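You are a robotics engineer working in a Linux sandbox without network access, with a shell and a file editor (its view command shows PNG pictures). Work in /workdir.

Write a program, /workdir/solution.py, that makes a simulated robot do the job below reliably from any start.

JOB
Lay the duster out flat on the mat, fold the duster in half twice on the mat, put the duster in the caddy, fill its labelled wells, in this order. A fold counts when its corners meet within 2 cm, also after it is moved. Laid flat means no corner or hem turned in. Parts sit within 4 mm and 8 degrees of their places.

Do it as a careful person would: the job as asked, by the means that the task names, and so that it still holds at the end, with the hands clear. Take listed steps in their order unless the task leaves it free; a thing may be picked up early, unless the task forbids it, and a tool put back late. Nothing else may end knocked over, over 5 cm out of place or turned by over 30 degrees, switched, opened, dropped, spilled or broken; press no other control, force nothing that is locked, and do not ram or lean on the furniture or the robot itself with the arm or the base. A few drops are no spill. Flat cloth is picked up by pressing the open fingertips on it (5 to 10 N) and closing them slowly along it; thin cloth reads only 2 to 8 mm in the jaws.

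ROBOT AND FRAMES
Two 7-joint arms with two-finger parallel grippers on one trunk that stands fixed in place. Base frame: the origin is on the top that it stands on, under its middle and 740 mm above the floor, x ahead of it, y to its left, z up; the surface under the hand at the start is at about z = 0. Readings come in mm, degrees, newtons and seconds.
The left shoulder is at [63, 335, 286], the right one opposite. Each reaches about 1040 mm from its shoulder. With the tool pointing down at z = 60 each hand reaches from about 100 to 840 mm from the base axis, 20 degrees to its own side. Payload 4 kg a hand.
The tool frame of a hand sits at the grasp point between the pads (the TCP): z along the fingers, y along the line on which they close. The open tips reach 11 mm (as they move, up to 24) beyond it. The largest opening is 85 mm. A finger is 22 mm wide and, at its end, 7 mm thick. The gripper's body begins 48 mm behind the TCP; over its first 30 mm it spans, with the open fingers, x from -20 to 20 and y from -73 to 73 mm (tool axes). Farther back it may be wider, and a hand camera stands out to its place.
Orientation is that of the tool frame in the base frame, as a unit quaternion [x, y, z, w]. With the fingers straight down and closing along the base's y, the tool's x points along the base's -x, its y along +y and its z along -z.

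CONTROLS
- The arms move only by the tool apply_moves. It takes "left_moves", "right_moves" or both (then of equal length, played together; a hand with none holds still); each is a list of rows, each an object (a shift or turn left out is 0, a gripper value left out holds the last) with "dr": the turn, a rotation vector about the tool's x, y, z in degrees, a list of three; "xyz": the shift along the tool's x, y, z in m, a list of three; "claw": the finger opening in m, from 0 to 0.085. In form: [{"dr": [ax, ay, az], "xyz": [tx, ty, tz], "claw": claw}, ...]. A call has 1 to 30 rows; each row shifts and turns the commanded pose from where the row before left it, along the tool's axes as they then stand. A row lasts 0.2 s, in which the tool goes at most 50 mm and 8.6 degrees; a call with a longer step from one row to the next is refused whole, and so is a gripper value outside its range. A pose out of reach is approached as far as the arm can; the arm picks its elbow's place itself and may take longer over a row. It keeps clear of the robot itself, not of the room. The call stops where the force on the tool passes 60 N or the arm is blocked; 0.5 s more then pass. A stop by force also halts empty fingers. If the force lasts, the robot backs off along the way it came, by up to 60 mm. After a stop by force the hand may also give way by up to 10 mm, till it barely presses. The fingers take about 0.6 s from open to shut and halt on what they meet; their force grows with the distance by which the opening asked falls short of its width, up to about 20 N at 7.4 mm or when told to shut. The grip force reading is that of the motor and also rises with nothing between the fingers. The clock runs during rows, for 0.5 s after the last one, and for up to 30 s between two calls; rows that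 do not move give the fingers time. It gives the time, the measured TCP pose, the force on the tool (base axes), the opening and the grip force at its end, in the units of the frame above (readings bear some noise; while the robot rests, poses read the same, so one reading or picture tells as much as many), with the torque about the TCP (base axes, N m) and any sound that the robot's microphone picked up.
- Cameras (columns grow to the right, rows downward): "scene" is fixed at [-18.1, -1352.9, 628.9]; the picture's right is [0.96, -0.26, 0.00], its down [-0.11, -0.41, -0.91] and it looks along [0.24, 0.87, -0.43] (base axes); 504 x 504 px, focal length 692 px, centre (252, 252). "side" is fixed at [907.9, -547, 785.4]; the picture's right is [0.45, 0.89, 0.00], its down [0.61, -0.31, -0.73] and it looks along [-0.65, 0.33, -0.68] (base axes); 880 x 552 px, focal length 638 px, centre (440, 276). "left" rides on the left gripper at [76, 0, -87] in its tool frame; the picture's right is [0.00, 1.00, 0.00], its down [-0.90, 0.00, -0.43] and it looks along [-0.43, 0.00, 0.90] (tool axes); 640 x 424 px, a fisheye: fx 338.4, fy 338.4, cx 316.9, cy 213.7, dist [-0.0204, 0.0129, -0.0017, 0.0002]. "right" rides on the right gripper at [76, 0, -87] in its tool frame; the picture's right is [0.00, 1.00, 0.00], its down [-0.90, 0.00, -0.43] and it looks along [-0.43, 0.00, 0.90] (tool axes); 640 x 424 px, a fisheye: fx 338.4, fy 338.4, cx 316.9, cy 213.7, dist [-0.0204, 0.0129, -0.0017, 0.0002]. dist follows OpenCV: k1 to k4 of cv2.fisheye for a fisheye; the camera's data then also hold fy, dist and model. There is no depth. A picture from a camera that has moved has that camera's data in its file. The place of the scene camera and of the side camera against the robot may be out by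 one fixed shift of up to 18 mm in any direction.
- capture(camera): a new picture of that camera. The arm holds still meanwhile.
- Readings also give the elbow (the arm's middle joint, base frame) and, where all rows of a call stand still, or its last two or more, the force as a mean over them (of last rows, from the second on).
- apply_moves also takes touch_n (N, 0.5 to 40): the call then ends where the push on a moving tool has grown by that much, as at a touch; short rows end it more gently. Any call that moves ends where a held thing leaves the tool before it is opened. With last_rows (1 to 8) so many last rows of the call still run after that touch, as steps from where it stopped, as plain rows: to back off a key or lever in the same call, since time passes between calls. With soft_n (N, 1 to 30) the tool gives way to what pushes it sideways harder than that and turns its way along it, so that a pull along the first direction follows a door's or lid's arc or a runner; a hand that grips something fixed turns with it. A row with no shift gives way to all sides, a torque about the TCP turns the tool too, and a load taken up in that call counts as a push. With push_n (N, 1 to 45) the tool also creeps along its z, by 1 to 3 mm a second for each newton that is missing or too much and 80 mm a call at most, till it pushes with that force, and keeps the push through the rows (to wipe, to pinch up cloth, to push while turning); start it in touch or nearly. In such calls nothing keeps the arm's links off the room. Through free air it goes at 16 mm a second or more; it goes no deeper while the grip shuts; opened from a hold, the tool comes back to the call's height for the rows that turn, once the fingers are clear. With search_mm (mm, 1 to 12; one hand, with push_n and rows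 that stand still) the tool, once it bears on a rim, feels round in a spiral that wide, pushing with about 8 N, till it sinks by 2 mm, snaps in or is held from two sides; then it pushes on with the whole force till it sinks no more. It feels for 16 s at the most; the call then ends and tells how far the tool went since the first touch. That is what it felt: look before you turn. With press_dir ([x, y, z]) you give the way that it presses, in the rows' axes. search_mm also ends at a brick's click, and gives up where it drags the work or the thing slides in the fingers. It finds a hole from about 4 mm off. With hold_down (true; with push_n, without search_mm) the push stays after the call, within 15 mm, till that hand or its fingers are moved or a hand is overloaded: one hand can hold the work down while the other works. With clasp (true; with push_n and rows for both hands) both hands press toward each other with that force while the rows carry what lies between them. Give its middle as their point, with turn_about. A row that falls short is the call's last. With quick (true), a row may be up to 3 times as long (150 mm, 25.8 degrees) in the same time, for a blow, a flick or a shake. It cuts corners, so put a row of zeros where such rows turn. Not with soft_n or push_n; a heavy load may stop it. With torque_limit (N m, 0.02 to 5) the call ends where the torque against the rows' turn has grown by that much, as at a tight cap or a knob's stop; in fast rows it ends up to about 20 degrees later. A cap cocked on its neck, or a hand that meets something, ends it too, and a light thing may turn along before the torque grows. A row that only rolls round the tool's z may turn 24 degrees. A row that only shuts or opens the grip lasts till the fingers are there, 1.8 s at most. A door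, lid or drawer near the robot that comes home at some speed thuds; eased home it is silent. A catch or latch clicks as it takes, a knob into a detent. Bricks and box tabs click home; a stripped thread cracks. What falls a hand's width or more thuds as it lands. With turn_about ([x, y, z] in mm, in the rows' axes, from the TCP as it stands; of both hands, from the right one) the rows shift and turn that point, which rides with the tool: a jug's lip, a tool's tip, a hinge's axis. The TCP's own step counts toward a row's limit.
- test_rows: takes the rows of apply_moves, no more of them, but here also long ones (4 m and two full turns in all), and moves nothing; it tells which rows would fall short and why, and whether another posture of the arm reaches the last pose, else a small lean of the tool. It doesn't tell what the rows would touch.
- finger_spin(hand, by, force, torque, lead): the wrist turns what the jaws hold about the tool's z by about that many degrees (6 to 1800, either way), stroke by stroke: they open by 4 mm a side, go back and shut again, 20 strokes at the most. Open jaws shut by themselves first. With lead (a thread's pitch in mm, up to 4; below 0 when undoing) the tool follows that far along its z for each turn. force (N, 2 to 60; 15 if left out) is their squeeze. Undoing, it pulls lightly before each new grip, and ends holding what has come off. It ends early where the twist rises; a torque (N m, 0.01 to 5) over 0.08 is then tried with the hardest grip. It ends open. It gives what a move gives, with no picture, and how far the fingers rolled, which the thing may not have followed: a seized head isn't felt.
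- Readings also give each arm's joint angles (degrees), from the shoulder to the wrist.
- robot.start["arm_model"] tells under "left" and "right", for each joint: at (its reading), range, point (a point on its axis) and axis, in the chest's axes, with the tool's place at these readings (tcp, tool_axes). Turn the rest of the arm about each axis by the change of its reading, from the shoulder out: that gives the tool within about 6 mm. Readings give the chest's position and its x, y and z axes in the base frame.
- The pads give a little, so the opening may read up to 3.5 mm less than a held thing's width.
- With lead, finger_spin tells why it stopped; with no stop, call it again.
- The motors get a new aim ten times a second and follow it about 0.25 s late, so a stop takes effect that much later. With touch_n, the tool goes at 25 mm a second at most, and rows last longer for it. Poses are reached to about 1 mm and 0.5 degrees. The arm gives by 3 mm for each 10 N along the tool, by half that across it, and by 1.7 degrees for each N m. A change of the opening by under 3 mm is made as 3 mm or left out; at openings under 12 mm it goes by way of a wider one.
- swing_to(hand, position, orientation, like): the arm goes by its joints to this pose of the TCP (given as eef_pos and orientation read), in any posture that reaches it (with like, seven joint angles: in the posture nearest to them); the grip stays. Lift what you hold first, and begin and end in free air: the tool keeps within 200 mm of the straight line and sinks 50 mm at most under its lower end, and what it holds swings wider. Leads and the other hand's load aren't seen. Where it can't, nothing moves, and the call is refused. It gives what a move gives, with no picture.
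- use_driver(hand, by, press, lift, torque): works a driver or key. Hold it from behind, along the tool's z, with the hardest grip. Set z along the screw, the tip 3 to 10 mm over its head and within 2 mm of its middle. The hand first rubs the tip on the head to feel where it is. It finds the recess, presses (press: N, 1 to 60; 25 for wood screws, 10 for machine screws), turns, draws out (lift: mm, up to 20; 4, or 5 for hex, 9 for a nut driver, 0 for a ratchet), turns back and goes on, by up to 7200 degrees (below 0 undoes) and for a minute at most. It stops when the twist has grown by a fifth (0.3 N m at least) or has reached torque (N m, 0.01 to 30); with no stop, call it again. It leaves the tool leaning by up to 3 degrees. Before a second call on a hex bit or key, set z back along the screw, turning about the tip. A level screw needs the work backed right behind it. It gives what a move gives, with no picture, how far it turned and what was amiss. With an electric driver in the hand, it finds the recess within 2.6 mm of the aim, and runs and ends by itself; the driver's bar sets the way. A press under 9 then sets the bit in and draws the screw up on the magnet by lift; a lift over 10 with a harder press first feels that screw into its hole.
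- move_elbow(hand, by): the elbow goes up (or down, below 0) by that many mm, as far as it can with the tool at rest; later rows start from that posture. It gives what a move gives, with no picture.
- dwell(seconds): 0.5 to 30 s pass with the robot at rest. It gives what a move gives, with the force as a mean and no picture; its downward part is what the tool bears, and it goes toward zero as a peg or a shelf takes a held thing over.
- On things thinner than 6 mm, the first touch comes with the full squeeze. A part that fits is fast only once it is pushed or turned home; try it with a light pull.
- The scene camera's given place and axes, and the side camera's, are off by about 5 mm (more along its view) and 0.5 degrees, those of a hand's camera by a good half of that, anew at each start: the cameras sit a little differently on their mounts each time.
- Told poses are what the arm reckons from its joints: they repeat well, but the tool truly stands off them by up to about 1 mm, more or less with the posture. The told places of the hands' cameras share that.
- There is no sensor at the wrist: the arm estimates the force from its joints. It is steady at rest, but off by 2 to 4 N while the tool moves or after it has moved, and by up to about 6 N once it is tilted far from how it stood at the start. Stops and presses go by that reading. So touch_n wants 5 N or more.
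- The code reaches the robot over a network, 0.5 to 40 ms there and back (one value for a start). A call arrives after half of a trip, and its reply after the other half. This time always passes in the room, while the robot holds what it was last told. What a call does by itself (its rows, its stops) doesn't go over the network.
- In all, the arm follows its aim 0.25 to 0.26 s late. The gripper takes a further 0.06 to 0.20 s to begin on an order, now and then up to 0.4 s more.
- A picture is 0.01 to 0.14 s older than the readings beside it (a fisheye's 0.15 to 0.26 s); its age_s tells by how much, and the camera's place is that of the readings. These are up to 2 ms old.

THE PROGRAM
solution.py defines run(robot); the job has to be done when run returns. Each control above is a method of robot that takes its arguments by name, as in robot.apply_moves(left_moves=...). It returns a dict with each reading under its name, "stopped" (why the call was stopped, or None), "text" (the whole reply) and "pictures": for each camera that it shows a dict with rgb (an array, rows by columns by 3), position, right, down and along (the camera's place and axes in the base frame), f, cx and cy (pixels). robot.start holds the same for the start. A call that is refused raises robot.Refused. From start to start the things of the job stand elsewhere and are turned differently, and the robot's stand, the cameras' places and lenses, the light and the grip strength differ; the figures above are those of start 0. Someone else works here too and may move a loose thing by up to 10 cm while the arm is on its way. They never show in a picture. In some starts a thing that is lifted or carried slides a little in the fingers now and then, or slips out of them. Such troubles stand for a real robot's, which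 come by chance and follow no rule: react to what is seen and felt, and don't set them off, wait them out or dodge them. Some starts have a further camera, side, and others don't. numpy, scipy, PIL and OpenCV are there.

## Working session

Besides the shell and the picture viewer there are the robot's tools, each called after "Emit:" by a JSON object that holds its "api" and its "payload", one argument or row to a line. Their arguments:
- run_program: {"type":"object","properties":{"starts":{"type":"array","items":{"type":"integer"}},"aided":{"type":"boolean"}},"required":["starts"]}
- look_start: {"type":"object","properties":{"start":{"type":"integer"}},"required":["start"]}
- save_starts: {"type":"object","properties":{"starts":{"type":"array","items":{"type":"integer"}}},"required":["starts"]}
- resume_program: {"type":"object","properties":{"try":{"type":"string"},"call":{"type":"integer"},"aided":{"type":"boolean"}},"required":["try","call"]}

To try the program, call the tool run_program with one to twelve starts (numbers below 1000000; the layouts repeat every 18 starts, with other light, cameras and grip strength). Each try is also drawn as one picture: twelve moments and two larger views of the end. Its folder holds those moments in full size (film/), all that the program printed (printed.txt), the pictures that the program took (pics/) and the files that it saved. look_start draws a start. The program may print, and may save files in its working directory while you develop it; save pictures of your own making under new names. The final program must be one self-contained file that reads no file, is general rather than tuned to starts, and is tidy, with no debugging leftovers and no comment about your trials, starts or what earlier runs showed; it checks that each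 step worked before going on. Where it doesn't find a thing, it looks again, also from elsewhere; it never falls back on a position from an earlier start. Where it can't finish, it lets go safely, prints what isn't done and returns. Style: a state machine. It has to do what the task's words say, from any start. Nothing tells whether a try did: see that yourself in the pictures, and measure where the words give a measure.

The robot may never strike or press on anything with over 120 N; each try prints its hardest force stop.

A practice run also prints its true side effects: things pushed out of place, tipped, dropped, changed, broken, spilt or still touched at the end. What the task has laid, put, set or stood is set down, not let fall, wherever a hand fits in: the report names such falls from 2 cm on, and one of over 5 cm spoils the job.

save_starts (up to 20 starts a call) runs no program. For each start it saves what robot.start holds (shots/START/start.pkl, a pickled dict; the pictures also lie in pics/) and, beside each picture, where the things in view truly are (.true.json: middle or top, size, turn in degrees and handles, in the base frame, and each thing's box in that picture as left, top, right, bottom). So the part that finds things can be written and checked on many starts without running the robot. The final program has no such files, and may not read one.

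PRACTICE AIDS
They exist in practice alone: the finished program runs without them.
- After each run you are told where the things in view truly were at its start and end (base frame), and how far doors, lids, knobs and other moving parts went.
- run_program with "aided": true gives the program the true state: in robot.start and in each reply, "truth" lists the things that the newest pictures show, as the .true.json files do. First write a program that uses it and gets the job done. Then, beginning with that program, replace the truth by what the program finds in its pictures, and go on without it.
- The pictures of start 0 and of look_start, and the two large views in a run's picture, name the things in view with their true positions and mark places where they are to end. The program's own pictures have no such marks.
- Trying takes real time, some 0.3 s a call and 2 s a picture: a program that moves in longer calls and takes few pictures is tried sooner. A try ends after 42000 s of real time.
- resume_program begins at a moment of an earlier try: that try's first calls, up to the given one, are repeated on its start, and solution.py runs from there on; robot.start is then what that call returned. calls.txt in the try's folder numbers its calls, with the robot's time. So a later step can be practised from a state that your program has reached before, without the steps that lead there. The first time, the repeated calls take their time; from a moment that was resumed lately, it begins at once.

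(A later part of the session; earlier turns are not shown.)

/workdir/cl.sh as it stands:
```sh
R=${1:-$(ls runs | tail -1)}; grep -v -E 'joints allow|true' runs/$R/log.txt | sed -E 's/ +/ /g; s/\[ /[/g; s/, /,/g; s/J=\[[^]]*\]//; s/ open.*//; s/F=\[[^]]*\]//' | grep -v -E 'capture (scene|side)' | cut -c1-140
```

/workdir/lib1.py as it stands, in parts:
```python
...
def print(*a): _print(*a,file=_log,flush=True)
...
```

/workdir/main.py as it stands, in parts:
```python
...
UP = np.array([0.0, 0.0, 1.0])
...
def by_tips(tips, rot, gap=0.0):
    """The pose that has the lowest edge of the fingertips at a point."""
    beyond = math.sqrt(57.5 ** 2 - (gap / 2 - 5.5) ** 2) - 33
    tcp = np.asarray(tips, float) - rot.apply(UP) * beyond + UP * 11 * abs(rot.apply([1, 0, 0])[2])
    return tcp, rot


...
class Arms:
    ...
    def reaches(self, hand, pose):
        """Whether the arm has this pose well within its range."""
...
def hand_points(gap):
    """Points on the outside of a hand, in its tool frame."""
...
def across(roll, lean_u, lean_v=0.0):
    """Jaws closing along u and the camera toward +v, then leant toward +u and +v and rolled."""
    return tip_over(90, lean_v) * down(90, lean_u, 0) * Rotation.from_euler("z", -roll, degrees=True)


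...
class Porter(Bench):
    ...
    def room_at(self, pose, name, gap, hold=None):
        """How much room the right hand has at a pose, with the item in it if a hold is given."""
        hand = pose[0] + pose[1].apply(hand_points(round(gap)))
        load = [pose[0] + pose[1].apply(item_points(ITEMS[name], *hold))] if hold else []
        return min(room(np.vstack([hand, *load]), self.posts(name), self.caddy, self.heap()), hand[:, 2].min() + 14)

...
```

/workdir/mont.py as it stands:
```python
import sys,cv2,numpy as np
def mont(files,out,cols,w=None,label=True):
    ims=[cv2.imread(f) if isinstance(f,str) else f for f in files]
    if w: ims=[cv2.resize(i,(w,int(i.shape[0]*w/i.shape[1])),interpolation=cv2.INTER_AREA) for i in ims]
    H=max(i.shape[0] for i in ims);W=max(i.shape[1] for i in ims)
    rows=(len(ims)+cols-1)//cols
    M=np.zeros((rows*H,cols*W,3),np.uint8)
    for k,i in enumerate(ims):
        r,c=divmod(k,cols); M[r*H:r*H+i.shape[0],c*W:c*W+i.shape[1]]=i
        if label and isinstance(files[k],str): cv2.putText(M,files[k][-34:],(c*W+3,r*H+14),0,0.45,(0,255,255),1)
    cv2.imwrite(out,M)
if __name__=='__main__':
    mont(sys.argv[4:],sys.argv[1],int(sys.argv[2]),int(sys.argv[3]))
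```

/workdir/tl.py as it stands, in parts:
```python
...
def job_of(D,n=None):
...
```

```bash
cd /workdir; sh cl.sh 105_start11 | grep -v capture | cut -c1-100; python mont.py a.png 3 480 $(ls runs/105_start11/pics/*_right.png | tail -6)
```

```text
#101 t=196.7 ap l [225.9 204.7 127.8]  gap=58.2  
#101 t=196.7 ap r [346.6 129.6 129.6]  gap=85.1  
 own [[-104,46,6],[256,44,2],[262,54,1],[-96,54,3]] D 366/366
#102 t=198.1 ap l [256.9 205.8 31.6]  gap=58.2  
#104 t=201.6 ap l [230.2 206.3 27.2]  gap=3.8  
 own [[-103,45,6],[257,55,2],[263,69,1],[-96,54,3]] D 367/367
#106 t=204.4 ap l [218.5 180.3 138.4]  gap=3.5  
 own [[-74,52,6],[257,133,10],[252,147,17],[-67,60,3]] D 341/341
#107 t=206.0 ap l [219.8 180.9 169.9]  gap=3.5  
 own [[-49,54,6],[270,150,45],[263,163,54],[-42,63,3]] D 333/335
#109 t=207.3 ap l [220.5 181.2 199. ]  gap=3.5  
 own [[-14,57,6],[282,168,81],[272,178,89],[-7,65,3]] D 316/325
#111 t=208.6 ap l [220.8 192.5 200.8]  gap=3.5  
 own [[8,55,6],[278,202,77],[264,209,85],[14,65,3]] D 307/315
#113 t=210.0 ap l [220.1 221.8 200. ]  gap=3.5  
 own [[28,58,6],[269,238,77],[250,243,84],[33,68,3]] D 301/309
```

View /workdir/a.png

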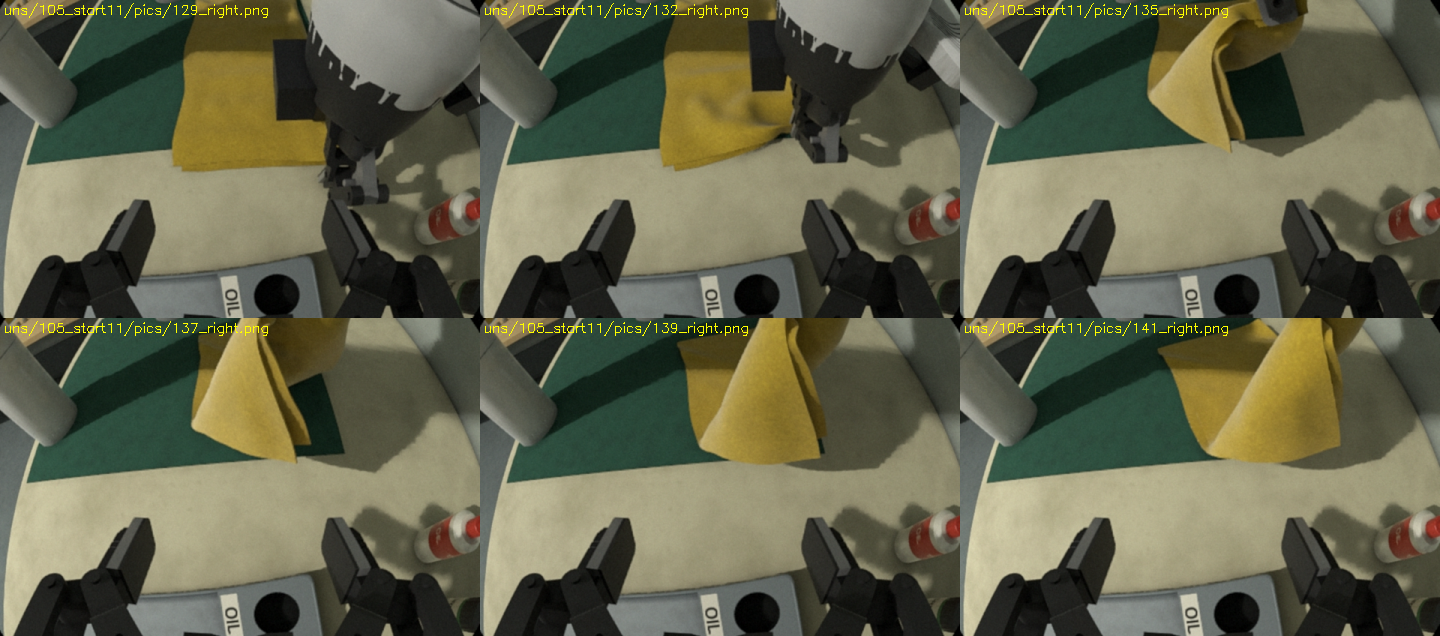

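```bash
cd /workdir && cat > t27.py <<'E'
from tl import *
from scipy.spatial import cKDTree
j=job_of('runs/099_start11',100)
def pts(p,g): return p[0]+p[1].apply(hand_points(g))
def clear(l,r,gl=2,gr=30): return cKDTree(pts(l,gl)).query(pts(r,gr))[0].min()
def low(tips,rot,gap):
    p=by_tips(tips,rot,gap); return p[0]+UP*((gap/2+7)*abs(rot.apply([0,1,0])[2])),rot
if __name__=='__main__':
  for lz,lu,lv in ((70,-10,0),(70,-20,12),(85,-20,12),(85,-25,15),(100,-20,10)):
    l=by_tips([250,200,lz],across(0,lu,lv))
    print(lz,lu,lv,j.arms.reaches('left',l),end=' | ')
    for lean in (42,48):
      for dv in (30,45,60):
        r=low([232,200-dv,2],across(0,lean),30)
        print(lean,dv,round(clear(l,r)),round(pts(r,30)[:,2].min()),int(j.arms.reaches('right',r)),end=';  ')
    print()
  for v in (70,90,160): print(v,j.arms.reaches('right',low([240,v,2],across(0,48),30)),j.room_at(low([240,v,2],across(0,48),30),None,30))
E
python t27.py
```

```text
70 -10 0 True | 42 30 2 1 1;  42 45 5 1 1;  42 60 15 1 1;  48 30 2 0 1;  48 45 5 0 1;  48 60 20 0 1;  
70 -20 12 True | 42 30 4 1 1;  42 45 18 1 1;  42 60 31 1 1;  48 30 6 0 1;  48 45 20 0 1;  48 60 33 0 1;  
85 -20 12 True | 42 30 3 1 1;  42 45 16 1 1;  42 60 27 1 1;  48 30 2 0 1;  48 45 15 0 1;  48 60 30 0 1;  
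85 -25 15 True | 42 30 4 1 1;  42 45 16 1 1;  42 60 27 1 1;  48 30 2 0 1;  48 45 16 0 1;  48 60 31 0 1;  
100 -20 10 True | 42 30 2 1 1;  42 45 14 1 1;  42 60 24 1 1;  48 30 1 0 1;  48 45 15 0 1;  48 60 30 0 1;  
70 True 13.843738777536208
90 True 12.084575463828772
160 True 6.712684169553406
```

```bash
cd /workdir && wc -l src/*.py && cat src/p1_core.py
```

```text
  113 src/harness.py
  325 src/p1_core.py
  286 src/p2_view.py
  223 src/p3_items.py
  115 src/p4_cloth.py
  341 src/p5_job.py
  391 src/p6_states.py
 1794 total
"""Lay the duster flat, fold it twice, put it in the caddy and fill the caddy's wells.

Lengths are in mm and angles in degrees.  Once the mat has been found, places are given in the
mat's frame: the origin is its middle, u runs along an edge toward the caddy, v to the left of
that, z up.  Headings count from u toward v.
"""
import collections
import dataclasses
import functools
import itertools
import math

import cv2
import numpy as np
from scipy import ndimage, optimize
from scipy.spatial.transform import Rotation

UP = np.array([0.0, 0.0, 1.0])
HANDS = ("left", "right")
CAMERA = np.array([76.0, 0.0, -87.0])      # a hand camera in its tool frame
WRIST = 310.0                              # from the TCP back to the wrist
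MAT_TOP = 2.0
CLOTH = 360.0                              # the duster's side
CLOTH_STIFFNESS = 0.4                      # N per mm, between two hands that stretch it
WALL = 425.0                               # the hands stay at lower v than this


class Trouble(Exception):
    """A step did not go as it should."""


# ---------------------------------------------------------------- geometry

def along(heading):
    """The level unit vector with this heading."""
    return np.array([math.cos(math.radians(heading)), math.sin(math.radians(heading)), 0.0])


def heading_of(vector):
    return math.degrees(math.atan2(vector[1], vector[0]))


def wrap(angle, period=360.0):
    return (angle + period / 2) % period - period / 2


def at(point, z):
    """The point moved to height z."""
    return np.array([point[0], point[1], z], float)


def span(a, b):
    """The level distance between two points."""
    return math.hypot(a[0] - b[0], a[1] - b[1])


def tip_over(toward, angle):
    return Rotation.from_rotvec(along(toward + 90) * math.radians(angle))


def down(camera, lean=0.0, toward=None):
    """Fingers down, the camera on the side given by a heading, the wrist leaning to another."""
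    upright = Rotation.from_euler("z", camera + 180, degrees=True) * Rotation.from_quat([0, 1, 0, 0])
    return tip_over(camera if toward is None else toward, lean) * upright


def attitude(rot):
    """The camera's heading, and the lean as a rotation vector in axes turned by that heading."""
    fingers = rot.apply(UP)
    lean = tip_over(heading_of(-fingers), math.degrees(math.atan2(span(fingers, UP), -fingers[2])))
    camera = heading_of((lean.inv() * rot).apply([1, 0, 0]))
    return camera, Rotation.from_euler("z", -camera, degrees=True).apply(lean.as_rotvec())


def by_tips(tips, rot, gap=0.0):
    """The pose that has the lowest edge of the fingertips at a point."""
    beyond = math.sqrt(57.5 ** 2 - (gap / 2 - 5.5) ** 2) - 33
    tcp = np.asarray(tips, float) - rot.apply(UP) * beyond + UP * 11 * abs(rot.apply([1, 0, 0])[2])
    return tcp, rot


def by_camera(place, rot):
    """The pose that has the hand's camera at a point."""
    return np.asarray(place, float) - rot.apply(CAMERA), rot


class Frame:
    """A level frame, given in the base frame."""

    def __init__(self, origin=(0, 0, 0), heading=0.0):
        self.origin = at(origin, 0)
        self.turn = Rotation.from_euler("z", heading, degrees=True)

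    def to_base(self, point):
        return self.origin + self.turn.apply(np.asarray(point, float))

    def from_base(self, point):
        return self.turn.inv().apply(np.asarray(point, float) - self.origin)


# ---------------------------------------------------------------- arms

class Chain:
    """The joints of one arm, in the base frame."""

    def __init__(self, model, chest):
        self.zero = np.array(model["at"])
        self.limits = np.array(model["range"])
        self.points = np.array(model["point"]) + chest
        self.axes = np.array(model["axis"]) / np.linalg.norm(model["axis"], axis=1)[:, None]
        self.tcp = np.array(model["tcp"]) + chest
        self.tool = Rotation.from_matrix(np.array(model["tool_axes"]).T).as_matrix()

    def forward(self, angles):
        rot, shift, points, axes = np.eye(3), np.zeros(3), [], []
        for point, axis, angle in zip(self.points, self.axes, angles - self.zero):
            points.append(rot @ point + shift)
            axes.append(rot @ axis)
            turn = cv2.Rodrigues(axes[-1] * math.radians(angle))[0]
            rot, shift = turn @ rot, turn @ (shift - points[-1]) + points[-1]
        return rot @ self.tcp + shift, rot @ self.tool, np.array(points), np.array(axes)

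    def solve(self, place, rot):
        """Joint angles with the elbow up, and by how much they miss the pose."""
        out = heading_of(place - rot.apply(UP) * WRIST - self.points[0])
        sign = np.sign(self.axes[0][2])
        angles = np.array([sign * out, 20, 0, 100, 0, 60, -sign * wrap(out - heading_of(rot.apply([1, 0, 0])))])
        goal = rot.as_matrix()
        for _ in range(60):
            tcp, tool, points, axes = self.forward(angles)
            miss = np.r_[place - tcp, 300 * cv2.Rodrigues(goal @ tool.T)[0].ravel()]
            jacobian = np.vstack([np.cross(axes, tcp - points).T, 300 * axes.T])
            inverse = jacobian.T @ np.linalg.inv(jacobian @ jacobian.T + 100 * np.eye(6))
            elbow_up = np.array([0, 0, -0.5 * math.radians(angles[2]), 0, 0, 0, 0])
            change = inverse @ miss + elbow_up - inverse @ (jacobian @ elbow_up)
            change *= min(1.0, 0.4 / max(np.abs(change).max(), 1e-9))
            angles = np.clip(angles + np.degrees(change), self.limits[:, 0], self.limits[:, 1])
            if np.abs(change).max() < 1e-3:
                break
        return angles, np.linalg.norm(miss)


class Arms:
    """Both arms, moved by poses in the work frame."""

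    def __init__(self, robot):
        self.robot = robot
        self.now = robot.start
        self.frame = Frame()
        chest = np.array(robot.start["chest position"])
        self.chains = {hand: Chain(robot.start["arm_model"][hand], chest) for hand in HANDS}

    def pose(self, hand):
        return (self.frame.from_base(self.now[hand + "_eef_pos"]),
                self.frame.turn.inv() * Rotation.from_quat(self.now[hand + "_orientation"]))

    def place(self, hand):
        return self.pose(hand)[0]

    def gap(self, hand):
        return self.now[hand + "_finger_gap"]

    def force(self, hand):
        return self.frame.turn.inv().apply(self.now[hand + "_wrist_force"])

    def foot(self, hand):
        return at(self.frame.from_base(self.chains[hand].points[0]), 0)

    def posture(self, hand, pose):
        return self.chains[hand].solve(self.frame.to_base(pose[0]), self.frame.turn * pose[1])

    def call(self, name, **arguments):
        try:
            self.now = getattr(self.robot, name)(**arguments)
        except self.robot.Refused as refusal:
            raise Trouble(f"a move was refused: {refusal}") from refusal
        return self.now["stopped"]

    def between(self, hand, start, end):
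        """The way from one pose to another, as a function of 0 to 1, rolling as the wrist allows."""
        (camera0, lean0), (camera1, lean1) = attitude(start[1]), attitude(end[1])
        out0, out1 = (heading_of(p - rot.apply(UP) * WRIST - self.foot(hand)) for p, rot in (start, end))
        roll = wrap(out1 - out0) + wrap(camera1 - out1) - wrap(camera0 - out0)
        if abs(wrap(roll)) < 60:
            roll = wrap(roll)

        def pose(share):
            camera = camera0 + roll * share
            lean = Rotation.from_euler("z", camera, degrees=True).apply(lean0 + (lean1 - lean0) * share)
            return start[0] + (end[0] - start[0]) * share, Rotation.from_rotvec(lean) * down(camera)
        return pose

    def move(self, step=45.0, rest=0, slack=12.0, **arguments):
        """Take the hands through lists of (place, rotation[, gap]); None keeps what was.

        Returns True where a touch that was asked for ended the move.
        """
        ways = {hand: arguments.pop(hand) for hand in HANDS if hand in arguments}
        ends = {hand: self.pose(hand) for hand in ways}
        rows = {hand: [] for hand in ways}
        for stage in zip(*ways.values()):
            legs, count = {}, 1
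            for hand, (place, rot, *gap) in zip(ways, stage):
                start = ends[hand]
                ends[hand] = (start[0] if place is None else np.asarray(place, float),
                              start[1] if rot is None else rot)
                leg = self.between(hand, start, ends[hand])
                rate = max((leg(s)[1].inv() * leg(s + 0.01)[1]).magnitude() for s in (0, 0.5, 0.99)) * 100
                count = max(count, math.ceil(np.linalg.norm(ends[hand][0] - start[0]) / step),
                            math.ceil(math.degrees(rate) / 8.2))
                legs[hand] = leg, {"claw": gap[0] / 1000} if gap else {}
            for hand, (leg, claw) in legs.items():
                poses = [leg(i / count) for i in range(count + 1)]
                rows[hand] += [{"xyz": (rot0.inv().apply(place1 - place0) / 1000).tolist(),
                                "dr": (rot0.inv() * rot1).as_rotvec(degrees=True).tolist(), **claw}
                               for (place0, rot0), (place1, rot1) in zip(poses, poses[1:])]
        rows = {hand: some + [{}] * rest for hand, some in rows.items()}
        for first in range(0, len(next(iter(rows.values()))), 30):
            part = {hand + "_moves": some[first:first + 30] for hand, some in rows.items()}
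            stopped = self.call("apply_moves", **part, **arguments)
            if stopped and "as much as was asked" in stopped:
                return True
            if stopped:
                raise Trouble(f"a move was stopped: {stopped}")
        for hand, (place, rot) in ends.items():
            reached, turned = self.pose(hand)
            if np.linalg.norm(reached - place) > slack or (turned.inv() * rot).magnitude() > 0.15:
                raise Trouble("a move fell short of its pose")
        return False

    def go(self, **arguments):
        """Like move, with one pose for a hand."""
        return self.move(**{key: [value] if key in HANDS else value for key, value in arguments.items()})

    def shift(self, **arguments):
        """Like go, with a shift for a hand."""
        return self.go(**{key: (self.place(key) + value, None) if key in HANDS else value
                          for key, value in arguments.items()})

    def jaws(self, **gaps):
        """Set the openings, and wait till the fingers stand."""
        self.go(**{hand: (None, None, gap) for hand, gap in gaps.items()}, rest=1)
        self.await_fingers(gaps)

    def await_fingers(self, gaps):
        for _ in range(3):
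            before = {hand: self.gap(hand) for hand in gaps}
            if all(abs(before[hand] - gap) < 4 for hand, gap in gaps.items()):
                break
            self.call("dwell", seconds=0.5)
            if all(abs(before[hand] - self.gap(hand)) < 0.5 for hand in gaps):
                break

    def pinch(self, hands, opening, push=6.0, inward=None):
        """Press the open fingertips on cloth and shut them slowly.

        With inward, the hand follows so that only the outer finger slides, in that direction.
        """
        gaps = [opening, *np.arange(opening - 5.5, 11.9, -5.5), 0.0]
        arguments = {}
        for hand in hands:
            to_tool = self.pose(hand)[1].inv()
            follow = np.zeros(3) if inward is None else to_tool.apply(inward) / 2000
            closing = [{"claw": gap / 1000, "xyz": (follow * (wider - gap)).tolist()}
                       for wider, gap in zip(gaps, gaps[1:])]
            arguments[hand + "_moves"] = [{}] * 3 + closing + [{}] * 3
            if len(hands) == 1:
                arguments["press_dir"] = to_tool.apply(-UP).tolist()
        stopped = self.call("apply_moves", push_n=push, **arguments)
        if stopped:
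            raise Trouble(f"a pinch was stopped: {stopped}")

    def drag(self, **shifts):
        """Press the fingertips on cloth and draw it along by a shift for each hand."""
        count = int(max(map(np.linalg.norm, shifts.values())) / 6) + 1
        steps = {hand: self.pose(hand)[1].inv().apply(shift) / count / 1000 for hand, shift in shifts.items()}
        rows = {hand + "_moves": [{}] * 3 + [{"xyz": step.tolist()}] * count + [{}] for hand, step in steps.items()}
        stopped = self.call("apply_moves", push_n=5, **rows)
        if stopped:
            raise Trouble(f"a stroke was stopped: {stopped}")

    def tauten(self, most):
        """Draw the right hand away from the left till the cloth between them pulls; give the slack there was."""
        start = self.place("right")
        away = unit(at(start - self.place("left"), 0) * [0, 1, 0])
        self.call("dwell", seconds=1.0)
        rest = self.force("left")
        for distance in range(6, most + 1, 6):
            self.go(right=(start + away * distance, None), rest=4)
            pull = (self.force("left") - rest) @ away
            if pull > 3:
                return distance - pull / CLOTH_STIFFNESS
        raise Trouble("the cloth between the hands did not tauten")

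    def settle(self, hand):
        """Sink gently till what the hand holds bears on something."""
        downward = self.pose(hand)[1].inv().apply(-UP).tolist()
        for _ in range(3):
            before = self.place(hand)[2]
            self.call("apply_moves", **{hand + "_moves": [{}]}, push_n=6, press_dir=downward)
            if before - self.place(hand)[2] < 50:
                break

    def swing(self, hand, pose):
        """Go to a pose by the joints, into the posture with the elbow up."""
        stopped = self.call("swing_to", hand=hand, position=self.frame.to_base(pose[0]).tolist(),
                            orientation=(self.frame.turn * pose[1]).as_quat().tolist(),
                            like=self.posture(hand, pose)[0].tolist())
        if stopped:
            raise Trouble(f"a swing was stopped: {stopped}")

    def raise_elbow(self, hand, allowed=45):
        """Bring an elbow that has sunk to one side back up, in free air."""
        if abs(self.now[hand + "_joint angles"][2]) > allowed:
            self.swing(hand, self.pose(hand))

    def reaches(self, hand, pose):
        """Whether the arm has this pose well within its range."""
        chain = self.chains[hand]
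        wrist = self.frame.to_base(pose[0] - pose[1].apply(UP) * WRIST)
        if not 262 < np.linalg.norm(wrist - chain.points[1]) < 722:
            return False
        angles, miss = self.posture(hand, pose)
        room = np.minimum(angles - chain.limits[:, 0], chain.limits[:, 1] - angles)
        return miss < 3 and bool(np.all(room > [5, 5, 5, 2, 5, 8, 18]))
```

```bash
cd /workdir && cat src/p6_states.py
```

```text
# ---------------------------------------------------------------- the job

FLAT_MIDDLE = (83.0, 46.0)                     # where the flat duster clears the robot's feet
STROKES = down(5, 16, 85), down(45, 28, 35), down(0), down(0, 5)      # how the hands reach its corners
LEFT_ASIDE = [-70, 270, 300], down(0), 85
STEPS = "spread", "lay_anew", "smooth", "fold_once", "fold_twice", "put_in", "fill"      # for each stage
MOST_STEPS = 150
MOST_TROUBLES = 25


class Job(Porter):
    """The state machine.  Each state does one step, checks it and names the next state."""

    def run(self, state="survey"):
        troubles = collections.Counter()
        for _ in range(MOST_STEPS):
            try:
                state = getattr(self, state)()
            except Trouble as trouble:
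                print(f"{state}: {trouble}")
                troubles[state] += 1
                if troubles[state] > (MOST_TROUBLES if state in ("park", "fill") else 4):
                    break
                state = "recover"
            if state == "done":
                break
        self.finish(state == "done")

    def survey(self):
        """Find the caddy, the mat and the items."""
        self.arms.frame = Frame()
        pictures = self.first_look()
        pictures.append(self.find_frame(pictures[-1]))
        self.arms.raise_elbow("left", 20)
        self.find_items([self.view(pictures[2]), self.view(pictures[-1])])
        return "choose"

    def choose(self):
        """Name the step that is due."""
        if self.to_park():
            return "park"
        return "check" if len(self.filled) == len(ITEMS) else STEPS[self.stage]

    def recover(self):
        """Put down what the hands hold, and look where everything is."""
        self.clear_hands()
        if self.caddy is None:
            return "survey"
        views = [self.view_from(by_camera([420, 150, 360], down(-60, 5)), left=[LEFT_ASIDE]),
                 self.view_from(self.overhead([220, 60], 470))]
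        self.check_caddy(views[1])
        self.find_items(views)
        if self.stage != STOWED:
            self.find_stage()
        return "choose"

    def check(self):
        """See that the duster lies in the tray and each item stands in its well."""
        views = [self.view_from(self.overhead(self.caddy.place(ahead, 60), 330)) for ahead in (-80, 40)]
        for name, item in ITEMS.items():
            top = dataclasses.replace(item, bands=item.bands[-1:] if name != "polish" else (("blue", 26, 46, 26, True),))
            score = find_standing(views, top, self.caddy.well(name), 8, lambda feet: Caddy.FLOOR)[2]
            if score < 0.15:
                self.filled.remove(name)
                raise Trouble(f"the {name} is not seen in its well")
        return "done"

    def finish(self, done):
        """Take the hands clear, and say what is left undone."""
        try:
            self.clear_hands()
        except Trouble as trouble:
            print(f"the hands may not be clear: {trouble}")
        steps = {FLAT: "lay the duster flat", HALVED: "fold it once", QUARTERED: "fold it again",
                 STOWED: "put it in the caddy"}
        left = [step for stage, step in steps.items() if self.stage < stage]
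        left += [f"put the {name} in its well" for name in Caddy.WELLS if name not in self.filled]
        print("The job is done." if done else "Not done: " + ", ".join(left or ["the last check"]) + ".")

    def clear_hands(self):
        """Set down an item or lay down the duster, open the hands and raise them."""
        arms = self.arms
        gripping = [hand for hand in HANDS if arms.gap(hand) > 0.7 and arms.now[hand + "_grip_force"] > 8]
        if "right" in gripping and arms.gap("right") > 18:
            arms.settle("right")
        elif gripping and self.stage < QUARTERED and max(arms.place(hand)[2] for hand in gripping) > 140:
            lowered = {"left": ([-20, 260, 40], down(0)), "right": ([0, 60, 40], down(0))}
            if "left" not in gripping:
                arms.go(left=LEFT_ASIDE, slack=60)
            elif "right" not in gripping:
                arms.go(right=([330, -40, 300], down(0)), slack=60)
            arms.go(**{hand: lowered[hand] for hand in gripping}, step=25, slack=60)
        arms.jaws(**{hand: min(85, arms.gap(hand) + 22) for hand in HANDS})
        arms.go(**{hand: (at(arms.place(hand), max(HOVER + 30, arms.place(hand)[2])), None) for hand in HANDS},
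                step=30, slack=60)

    # ---- the items

    def to_park(self):
        """The items that have to be stood somewhere else first."""
        return [name for name, (foot, axis) in self.places.items() if name not in self.filled
                and (axis[2] < 0.7 or foot[2] > 8 or in_the_way(foot) and self.stage != STOWED)]

    def park(self):
        """Stand one item that has fallen, or is in the duster's way, on a free place."""
        waiting = sorted(self.to_park(), key=lambda name: -self.places[name][0][1])
        for least, name in itertools.product((12, 1, -4), waiting):
            grasp = self.grasp_pose(name, least)
            if grasp:
                if self.sight(name, grasp):
                    self.stand_down(name, self.take(name, self.grasp_pose(name, least) or grasp))
                return "choose"
        raise Trouble(f"the {waiting[0]} cannot be reached")

    def fill(self):
        """Stand the next item in its well."""
        name = next(name for name in Caddy.WELLS if name not in self.filled)
        grasp = self.grasp_pose(name, 3, for_well=True)
        for_well = grasp is not None
        grasp = grasp or self.grasp_pose(name, 1) or self.grasp_pose(name, -4)
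        if grasp is None:
            raise Trouble(f"the {name} cannot be reached")
        if self.sight(name, grasp):
            hold = self.take(name, self.grasp_pose(name, 1, for_well) or grasp)
            if not for_well:
                self.stand_down(name, hold)
            elif self.insert(name, hold):
                self.filled.append(name)
        return "choose"

    # ---- looking at the duster

    def holding(self, *hands):
        for hand in hands:
            if self.arms.gap(hand) < 0.7:
                raise Trouble(f"the {hand} hand has no cloth")

    def see_cloth(self, middle, height, reach=300):
        """Take the left hand aside and look down on the duster."""
        view = self.view_from(self.overhead(middle, height), left=[LEFT_ASIDE])
        for hand in HANDS:
            self.arms.raise_elbow(hand, 20)
        self.shape = find_cloth(view, at(middle, 0), reach, MAT_TOP + 3)
        if self.shape is None:
            raise Trouble("the duster was not found")

    def overhang(self):
        """How far the duster, as last seen, reaches over the tray's walls."""
        return np.abs(self.caddy.local(self.shape.outline)[:, :2]).max() - Caddy.TRAY

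    def find_stage(self):
        """Look for the duster on the whole bench and tell from its shape how far it has got."""
        self.see_cloth([280, 30], 500, 480)
        if self.stage == HEAPED and self.overhang() < 60:
            return
        self.see_cloth(np.clip(self.shape.middle[:2], [90, -60], [520, 135]), 480 if self.stage < HALVED else 360, 380)
        if self.stage >= HALVED and self.shape.measures(*QUARTER):
            self.stage = STOWED if self.overhang() < 3 else QUARTERED
        elif self.stage >= FLAT and self.shape.measures(*HALF):
            self.stage = HALVED
        else:
            self.stage = OPEN if self.shape.lies_open() else RUMPLED

    def tray_corners(self):
        """Look into the tray; give the duster's two corners on the mat's side in the tray's frame."""
        for _ in range(2):
            view = self.view_from(by_camera(self.caddy.place(-20, 30, 300), down(self.caddy.heading + 15, -12)))
            if self.check_caddy(view):
                break
        caddy = self.caddy
        tips = [cloth_tip(view, caddy.place(-85, side * 85), 62, 8, caddy.heading + side * 135) for side in (1, -1)]
        if any(tip is None for tip in tips):
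            raise Trouble("the duster's corners were not found")
        return [caddy.local(tip) for tip in tips]

    # ---- laying it flat

    def spread(self):
        """Lift the duster out of the tray by two neighbouring corners and lay it out."""
        arms = self.arms
        left, right = self.tray_corners()
        arms.raise_elbow("right", 20)
        caddy = self.caddy
        place = caddy.place(max(right[0] + 18, -92), max(right[1] + 22, -85), 8)
        rot = down(caddy.heading + 20, 10, caddy.heading)
        arms.move(right=[(*by_tips(place + UP * 60, rot, 24), 24), by_tips(place, rot, 24)])
        arms.pinch(["right"], 24, 7)
        self.holding("right")
        reach = CLOTH - 24 - (caddy.local(place)[1] - right[1])
        for lean in range(14, 36, 4):
            rot = down(caddy.heading, -lean)
            off_wall = 2 + 11 / math.cos(math.radians(lean)) + 22 * math.tan(math.radians(lean))
            place = caddy.place(max(left[0] + 12, off_wall - Caddy.TRAY), min(left[1] - 22, 80), 8)
            if arms.reaches("left", (at(place, 100), rot)):
                break
        reach -= left[1] - caddy.local(place)[1] + 4
        arms.move(left=[(place + [-110, 50, 200], rot, 38), by_tips(place + UP * 60, rot, 38), by_tips(place, rot, 38)])
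        arms.pinch(["left"], 38, 7)
        self.holding(*HANDS)
        arms.shift(left=UP * 75, right=UP * 75, step=25, rest=2)
        self.holding(*HANDS)
        level = (arms.place("left") + arms.place("right"))[1] / 2
        arms.move(step=30, rest=5, **both([
            side_by_side([370, 0.7 * level + 15, 206], -90, 220, down(0, -22), down(20, 10, 0)),
            side_by_side([345, 0.3 * level + 50, 336], -90, reach - 25, down(0, -26), down(22)),
            side_by_side([330, 75, 396], -90, reach - 4, *HANGING)]))
        return self.lay_out(reach)

    def lay_anew(self):
        """Take a duster that lies badly by the ends of one hem and lay it out again."""
        arms = self.arms
        ends = self.shape.neighbours()
        if ends is None:
            raise Trouble("no corners of the duster were found")
        poses = {hand: by_tips(at(end, 6), down(0), 30) for hand, end in zip(("right", "left"), ends)}
        free = [hand for hand, pose in poses.items() if arms.reaches(hand, pose) and self.room_at(pose, None, 30) > -26
                and self.caddy.distance(pose[0]) > 35]
        if not free:
            raise Trouble("the duster's corners cannot be reached")
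        arms.move(**{hand: [(at(poses[hand][0], 190), down(0), 30 * (len(free) - 1)), poses[hand]] for hand in free})
        if len(free) == 1:
            hand, = free
            way = at({"left": [-40, 325], "right": [60, 100]}[hand] - poses[hand][0][:2], 0)
            arms.drag(**{hand: unit(way) * min(130, np.linalg.norm(way))})
            arms.shift(**{hand: UP * 130})
            self.see_cloth([110, 100], 500, 380)
            return "lay_anew"
        arms.pinch(HANDS, 30)
        arms.shift(left=UP * 60, right=UP * 60, step=25, rest=2)
        self.holding(*HANDS)
        width = min(max(span(*ends) - 8, 200), CLOTH - 54)
        arms.move(step=30, **both([side_by_side([120, 110, 190], -90, width, down(-15, 10, 180), down(20, 10, 100)),
                                   side_by_side([330, 75, 396], -90, width, *HANGING)]))
        arms.move(touch_n=8, rest=4, **both([side_by_side([330, 75, 396], -90, CLOTH - 52, *HANGING)]))
        tips = [place + rot.apply(UP) * 24 for place, rot in map(arms.pose, HANDS)]
        return self.lay_out(span(*tips))

    def lay_out(self, reach):
        """Lower the hanging duster onto its hem and draw it down over the mat."""
        arms = self.arms
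        self.holding(*HANDS)
        arms.move(step=25, **both([
            side_by_side([330, 75, 341], -90, reach - 4, down(-10, 26, 175), down(25, 5, 90)),
            side_by_side([280, 72, 296], -90, reach, down(-10, 22, 175), down(28, 12, 100)),
            side_by_side([95, 65, 146], -90, reach + 3, down(-15, 10, 180), down(35, 25, 100))]))
        arms.move(step=20, **both([side_by_side([-62, 50, 12], -90, reach, down(-20, 5, 90), down(30, 15, 85))]))
        arms.jaws(left=35, right=35)
        arms.shift(left=[10, 10, 120], right=[10, -5, 120])
        self.see_cloth([90, 45], 480)
        if not self.shape.lies_open():
            raise Trouble("the duster does not lie open")
        self.stage = OPEN
        return "choose"

    def smooth(self):
        """Draw opposite corners to their places with the fingertips, till the duster lies flat and square."""
        arms = self.arms
        ready = {"right": ([135, 20, 150], down(45, 15, 85), 0), "left": ([0, 250, 170], down(0), 0)}
        for _ in range(7):
            corners = self.shape.corners
            shifts = at(FLAT_MIDDLE, corners[0, 2]) + OUTWARD * (CLOTH / 2 - 2) - corners
            misses = np.linalg.norm(shifts, axis=1)
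            if self.shape.measures(CLOTH - 4, CLOTH - 4, 6) and misses.max() < 13:
                self.stage = FLAT
                return "choose"
            if not self.shape.lies_open():
                break
            pair = dict(zip(("right", "left"), (0, 2) if misses[::2].max() > misses[1::2].max() else (1, 3)))
            poses = {hand: by_tips(at(corners[i] - OUTWARD[i] * [24, 15, 0], 6), STROKES[i]) for hand, i in pair.items()}
            arms.move(**{hand: [ready[hand], (pose[0] + UP * 70, pose[1]), pose] for hand, pose in poses.items()})
            arms.drag(**{hand: shifts[i] * min(1, 60 / misses[i]) for hand, i in pair.items()})
            arms.move(**{hand: [(arms.place(hand) + UP * 80, None), ready[hand]] for hand in HANDS})
            self.see_cloth([90, 45], 480)
        print("smooth: the duster does not lie flat")
        self.stage = RUMPLED
        return "choose"

    # ---- folding it and putting it away

    def fold_once(self):
        """Lift the duster by the ends of its middle line and lay the two halves down together."""
        arms, corners = self.arms, self.shape.corners
        ends = (corners[0] + corners[3]) / 2, (corners[1] + corners[2]) / 2
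        middle, heading, distance = sum(ends) / 2, heading_of(ends[1] - ends[0]), span(*ends) - 56
        rot = down(heading)
        places = [middle + along(heading) * side * distance / 2 for side in (-1, 1)]
        arms.go(right=(at(places[1], 170), rot, 36), left=(at(places[0] + [15, 60, 0], 190), rot, 36))
        arms.go(**{hand: by_tips(at(place, 6), rot, 36) for hand, place in zip(HANDS, places)})
        arms.pinch(HANDS, 36)
        self.holding(*HANDS)

        def line(*places):
            return both(side_by_side(place, 0, distance - 2, down(0), down(0)) for place in np.array(places, float))

        arms.move(step=25, rest=4, **line((90, middle[1], 100), (90, middle[1], 195)))
        self.holding(*HANDS)
        arms.move(step=20, **line((90, 15, 195), (90, 20, 170), (88, 60, 150), (86, 90, 120),
                                  (84, 150, 65), (84, 208, 12)))
        arms.jaws(left=36, right=36)
        arms.shift(left=UP * 90, right=UP * 90)
        self.see_cloth([90, 135], 330)
        if not self.shape.measures(*HALF):
            raise Trouble("the first fold is not even")
        self.stage = HALVED
        return "choose"

    def take_strip_end(self):
        """Lift the strip's near end by its fold with the left hand, and take its hems with the right."""
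        arms, corners = self.arms, self.shape.corners
        spine = at(corners[2], 0)
        outward = heading_of(corners[2] + corners[1] - corners[3] - corners[0])
        rot = down(88 + outward, 8, outward)
        place = spine - along(outward) * 13 - along(outward + 90) * 18
        lookout = spine + [65, -95, 110], down(175, 50, 5), 85
        arms.move(right=[([380, 70, 230], down(120, 25, 15)), lookout],
                  left=[([60, 240, 230], down(40), 58), (*by_tips(place + [-30, 0, 110], rot, 58), 58)])
        arms.move(left=[by_tips(place + UP * 60, rot, 58), by_tips(place + UP * 12, rot, 58)])
        arms.pinch(["left"], 58, inward=-along(outward))
        self.holding("left")
        arms.move(left=[by_tips(spine + [-40, -22, 50], down(88, 10, 215)),
                        by_tips(spine + [-44, -37, 118], down(88, 25, 215))], step=15, rest=2)
        for deeper in (0, 5, 10):
            self.holding("left")
            tip = cloth_tip(self.view(), spine + [-14, -105, 0], 80, 6, 0)
            if tip is not None:
                arms.move(right=[(at(tip + [22, 4, 0], 65), None, 70), (at(tip + [-14 - deeper, -4, 0], 33), None)],
                          step=15)
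                arms.jaws(right=0)
                if arms.gap("right") > 0.7:
                    return
                arms.move(right=[(None, None, 70), lookout], rest=2)
        arms.move(left=[by_tips(spine + [-30, -22, 50], down(88, 10, 215)), by_tips(spine + [-20, -18, 12], rot)], step=15)
        raise Trouble("the strip's hanging corner was not caught")

    def fold_twice(self):
        """Hold the strip's near end by both corners and turn it over onto the far end."""
        arms = self.arms
        self.take_strip_end()
        corner = np.array([5.0, 67.0, 0.0])
        poses = page_poses(corner, 108, 0, 1)
        arms.move(right=[([285, 105, 45], down(130, 50, 0)), *poses["right"]],
                  left=[by_tips([270, 200, 90], across(0, -22)), *poses["left"]], step=20)
        self.holding(*HANDS)
        distance = 108 + arms.tauten(66)
        corner += [15, -8, 0]
        for first, last in ((1, 4), (4, 6)):
            arms.move(**page_poses(corner, distance, first, last), step=20, rest=1)
            seen = cloth_tip(self.view(), corner, 45, 8, -140)
            corner = corner if seen is None else at(seen, 0)
        arms.move(**page_poses(corner, distance, 6, 7), step=20)
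        arms.jaws(left=24, right=18)
        arms.shift(left=[-48, 3, 8], right=[-45, 0, 10], step=15)
        arms.shift(left=[0, 30, 90], right=[0, -20, 52])
        self.lead = 45.0
        self.see_cloth([105, 135], 300)
        if not self.shape.measures(*QUARTER):
            raise Trouble("the second fold is not even")
        self.stage = QUARTERED
        return "choose"

    def put_in(self):
        """Take the folded duster by its closed corner, which ties all the layers, and draw it into the tray."""
        arms, shape = self.arms, self.shape
        self.check_caddy(self.view_from(self.overhead(self.caddy.place(-90, 130), 300)))
        caddy = self.caddy
        corner = shape.corners[np.argmax(shape.corners @ along(self.lead))]
        outward = heading_of(corner - shape.middle) - 45
        place = at(corner - along(outward) * 10 - along(outward + 90) * 20, 0 if caddy.distance(corner) > 0 else 4)
        rot = down(outward + 90, 12, outward)
        arms.move(right=[(*by_tips(place + UP * 90, rot, 52), 52), by_tips(place + UP * 14, rot, 52)])
        arms.pinch(["right"], 52, inward=-along(outward))
        way = [(np.array([205.0, 195, 30]), -10), (np.array([255.0, 145, 40]), -30)]
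        way += [(caddy.place(ahead, left, z), caddy.heading + turn) for ahead, left, z, turn in INTO_TRAY]
        onward = along(caddy.heading - 45)
        way = [step for step in way[:-1] if (step[0] - place) @ onward > 20] + way[-1:]
        for part in way[:2], way[2:-3], way[2:][-3:]:
            self.holding("right")
            if part:
                arms.move(right=[by_tips(tips, down(turn + 90, 18, turn)) for tips, turn in part], step=20)
                self.lead = 22 + part[-1][1] * 0.75 if arms.gap("right") > 0.7 else self.lead - 15
        arms.jaws(right=25)
        arms.shift(right=along(caddy.heading - 90) * 15 + UP * 80)
        self.see_cloth(caddy.place(0, 30)[:2], 330, 250)
        if self.overhang() > 3 or not self.shape.measures(*QUARTER):
            raise Trouble("the duster does not lie folded in the tray")
        self.stage = STOWED
        return "choose"


def run(robot):
    Job(robot).run()
```

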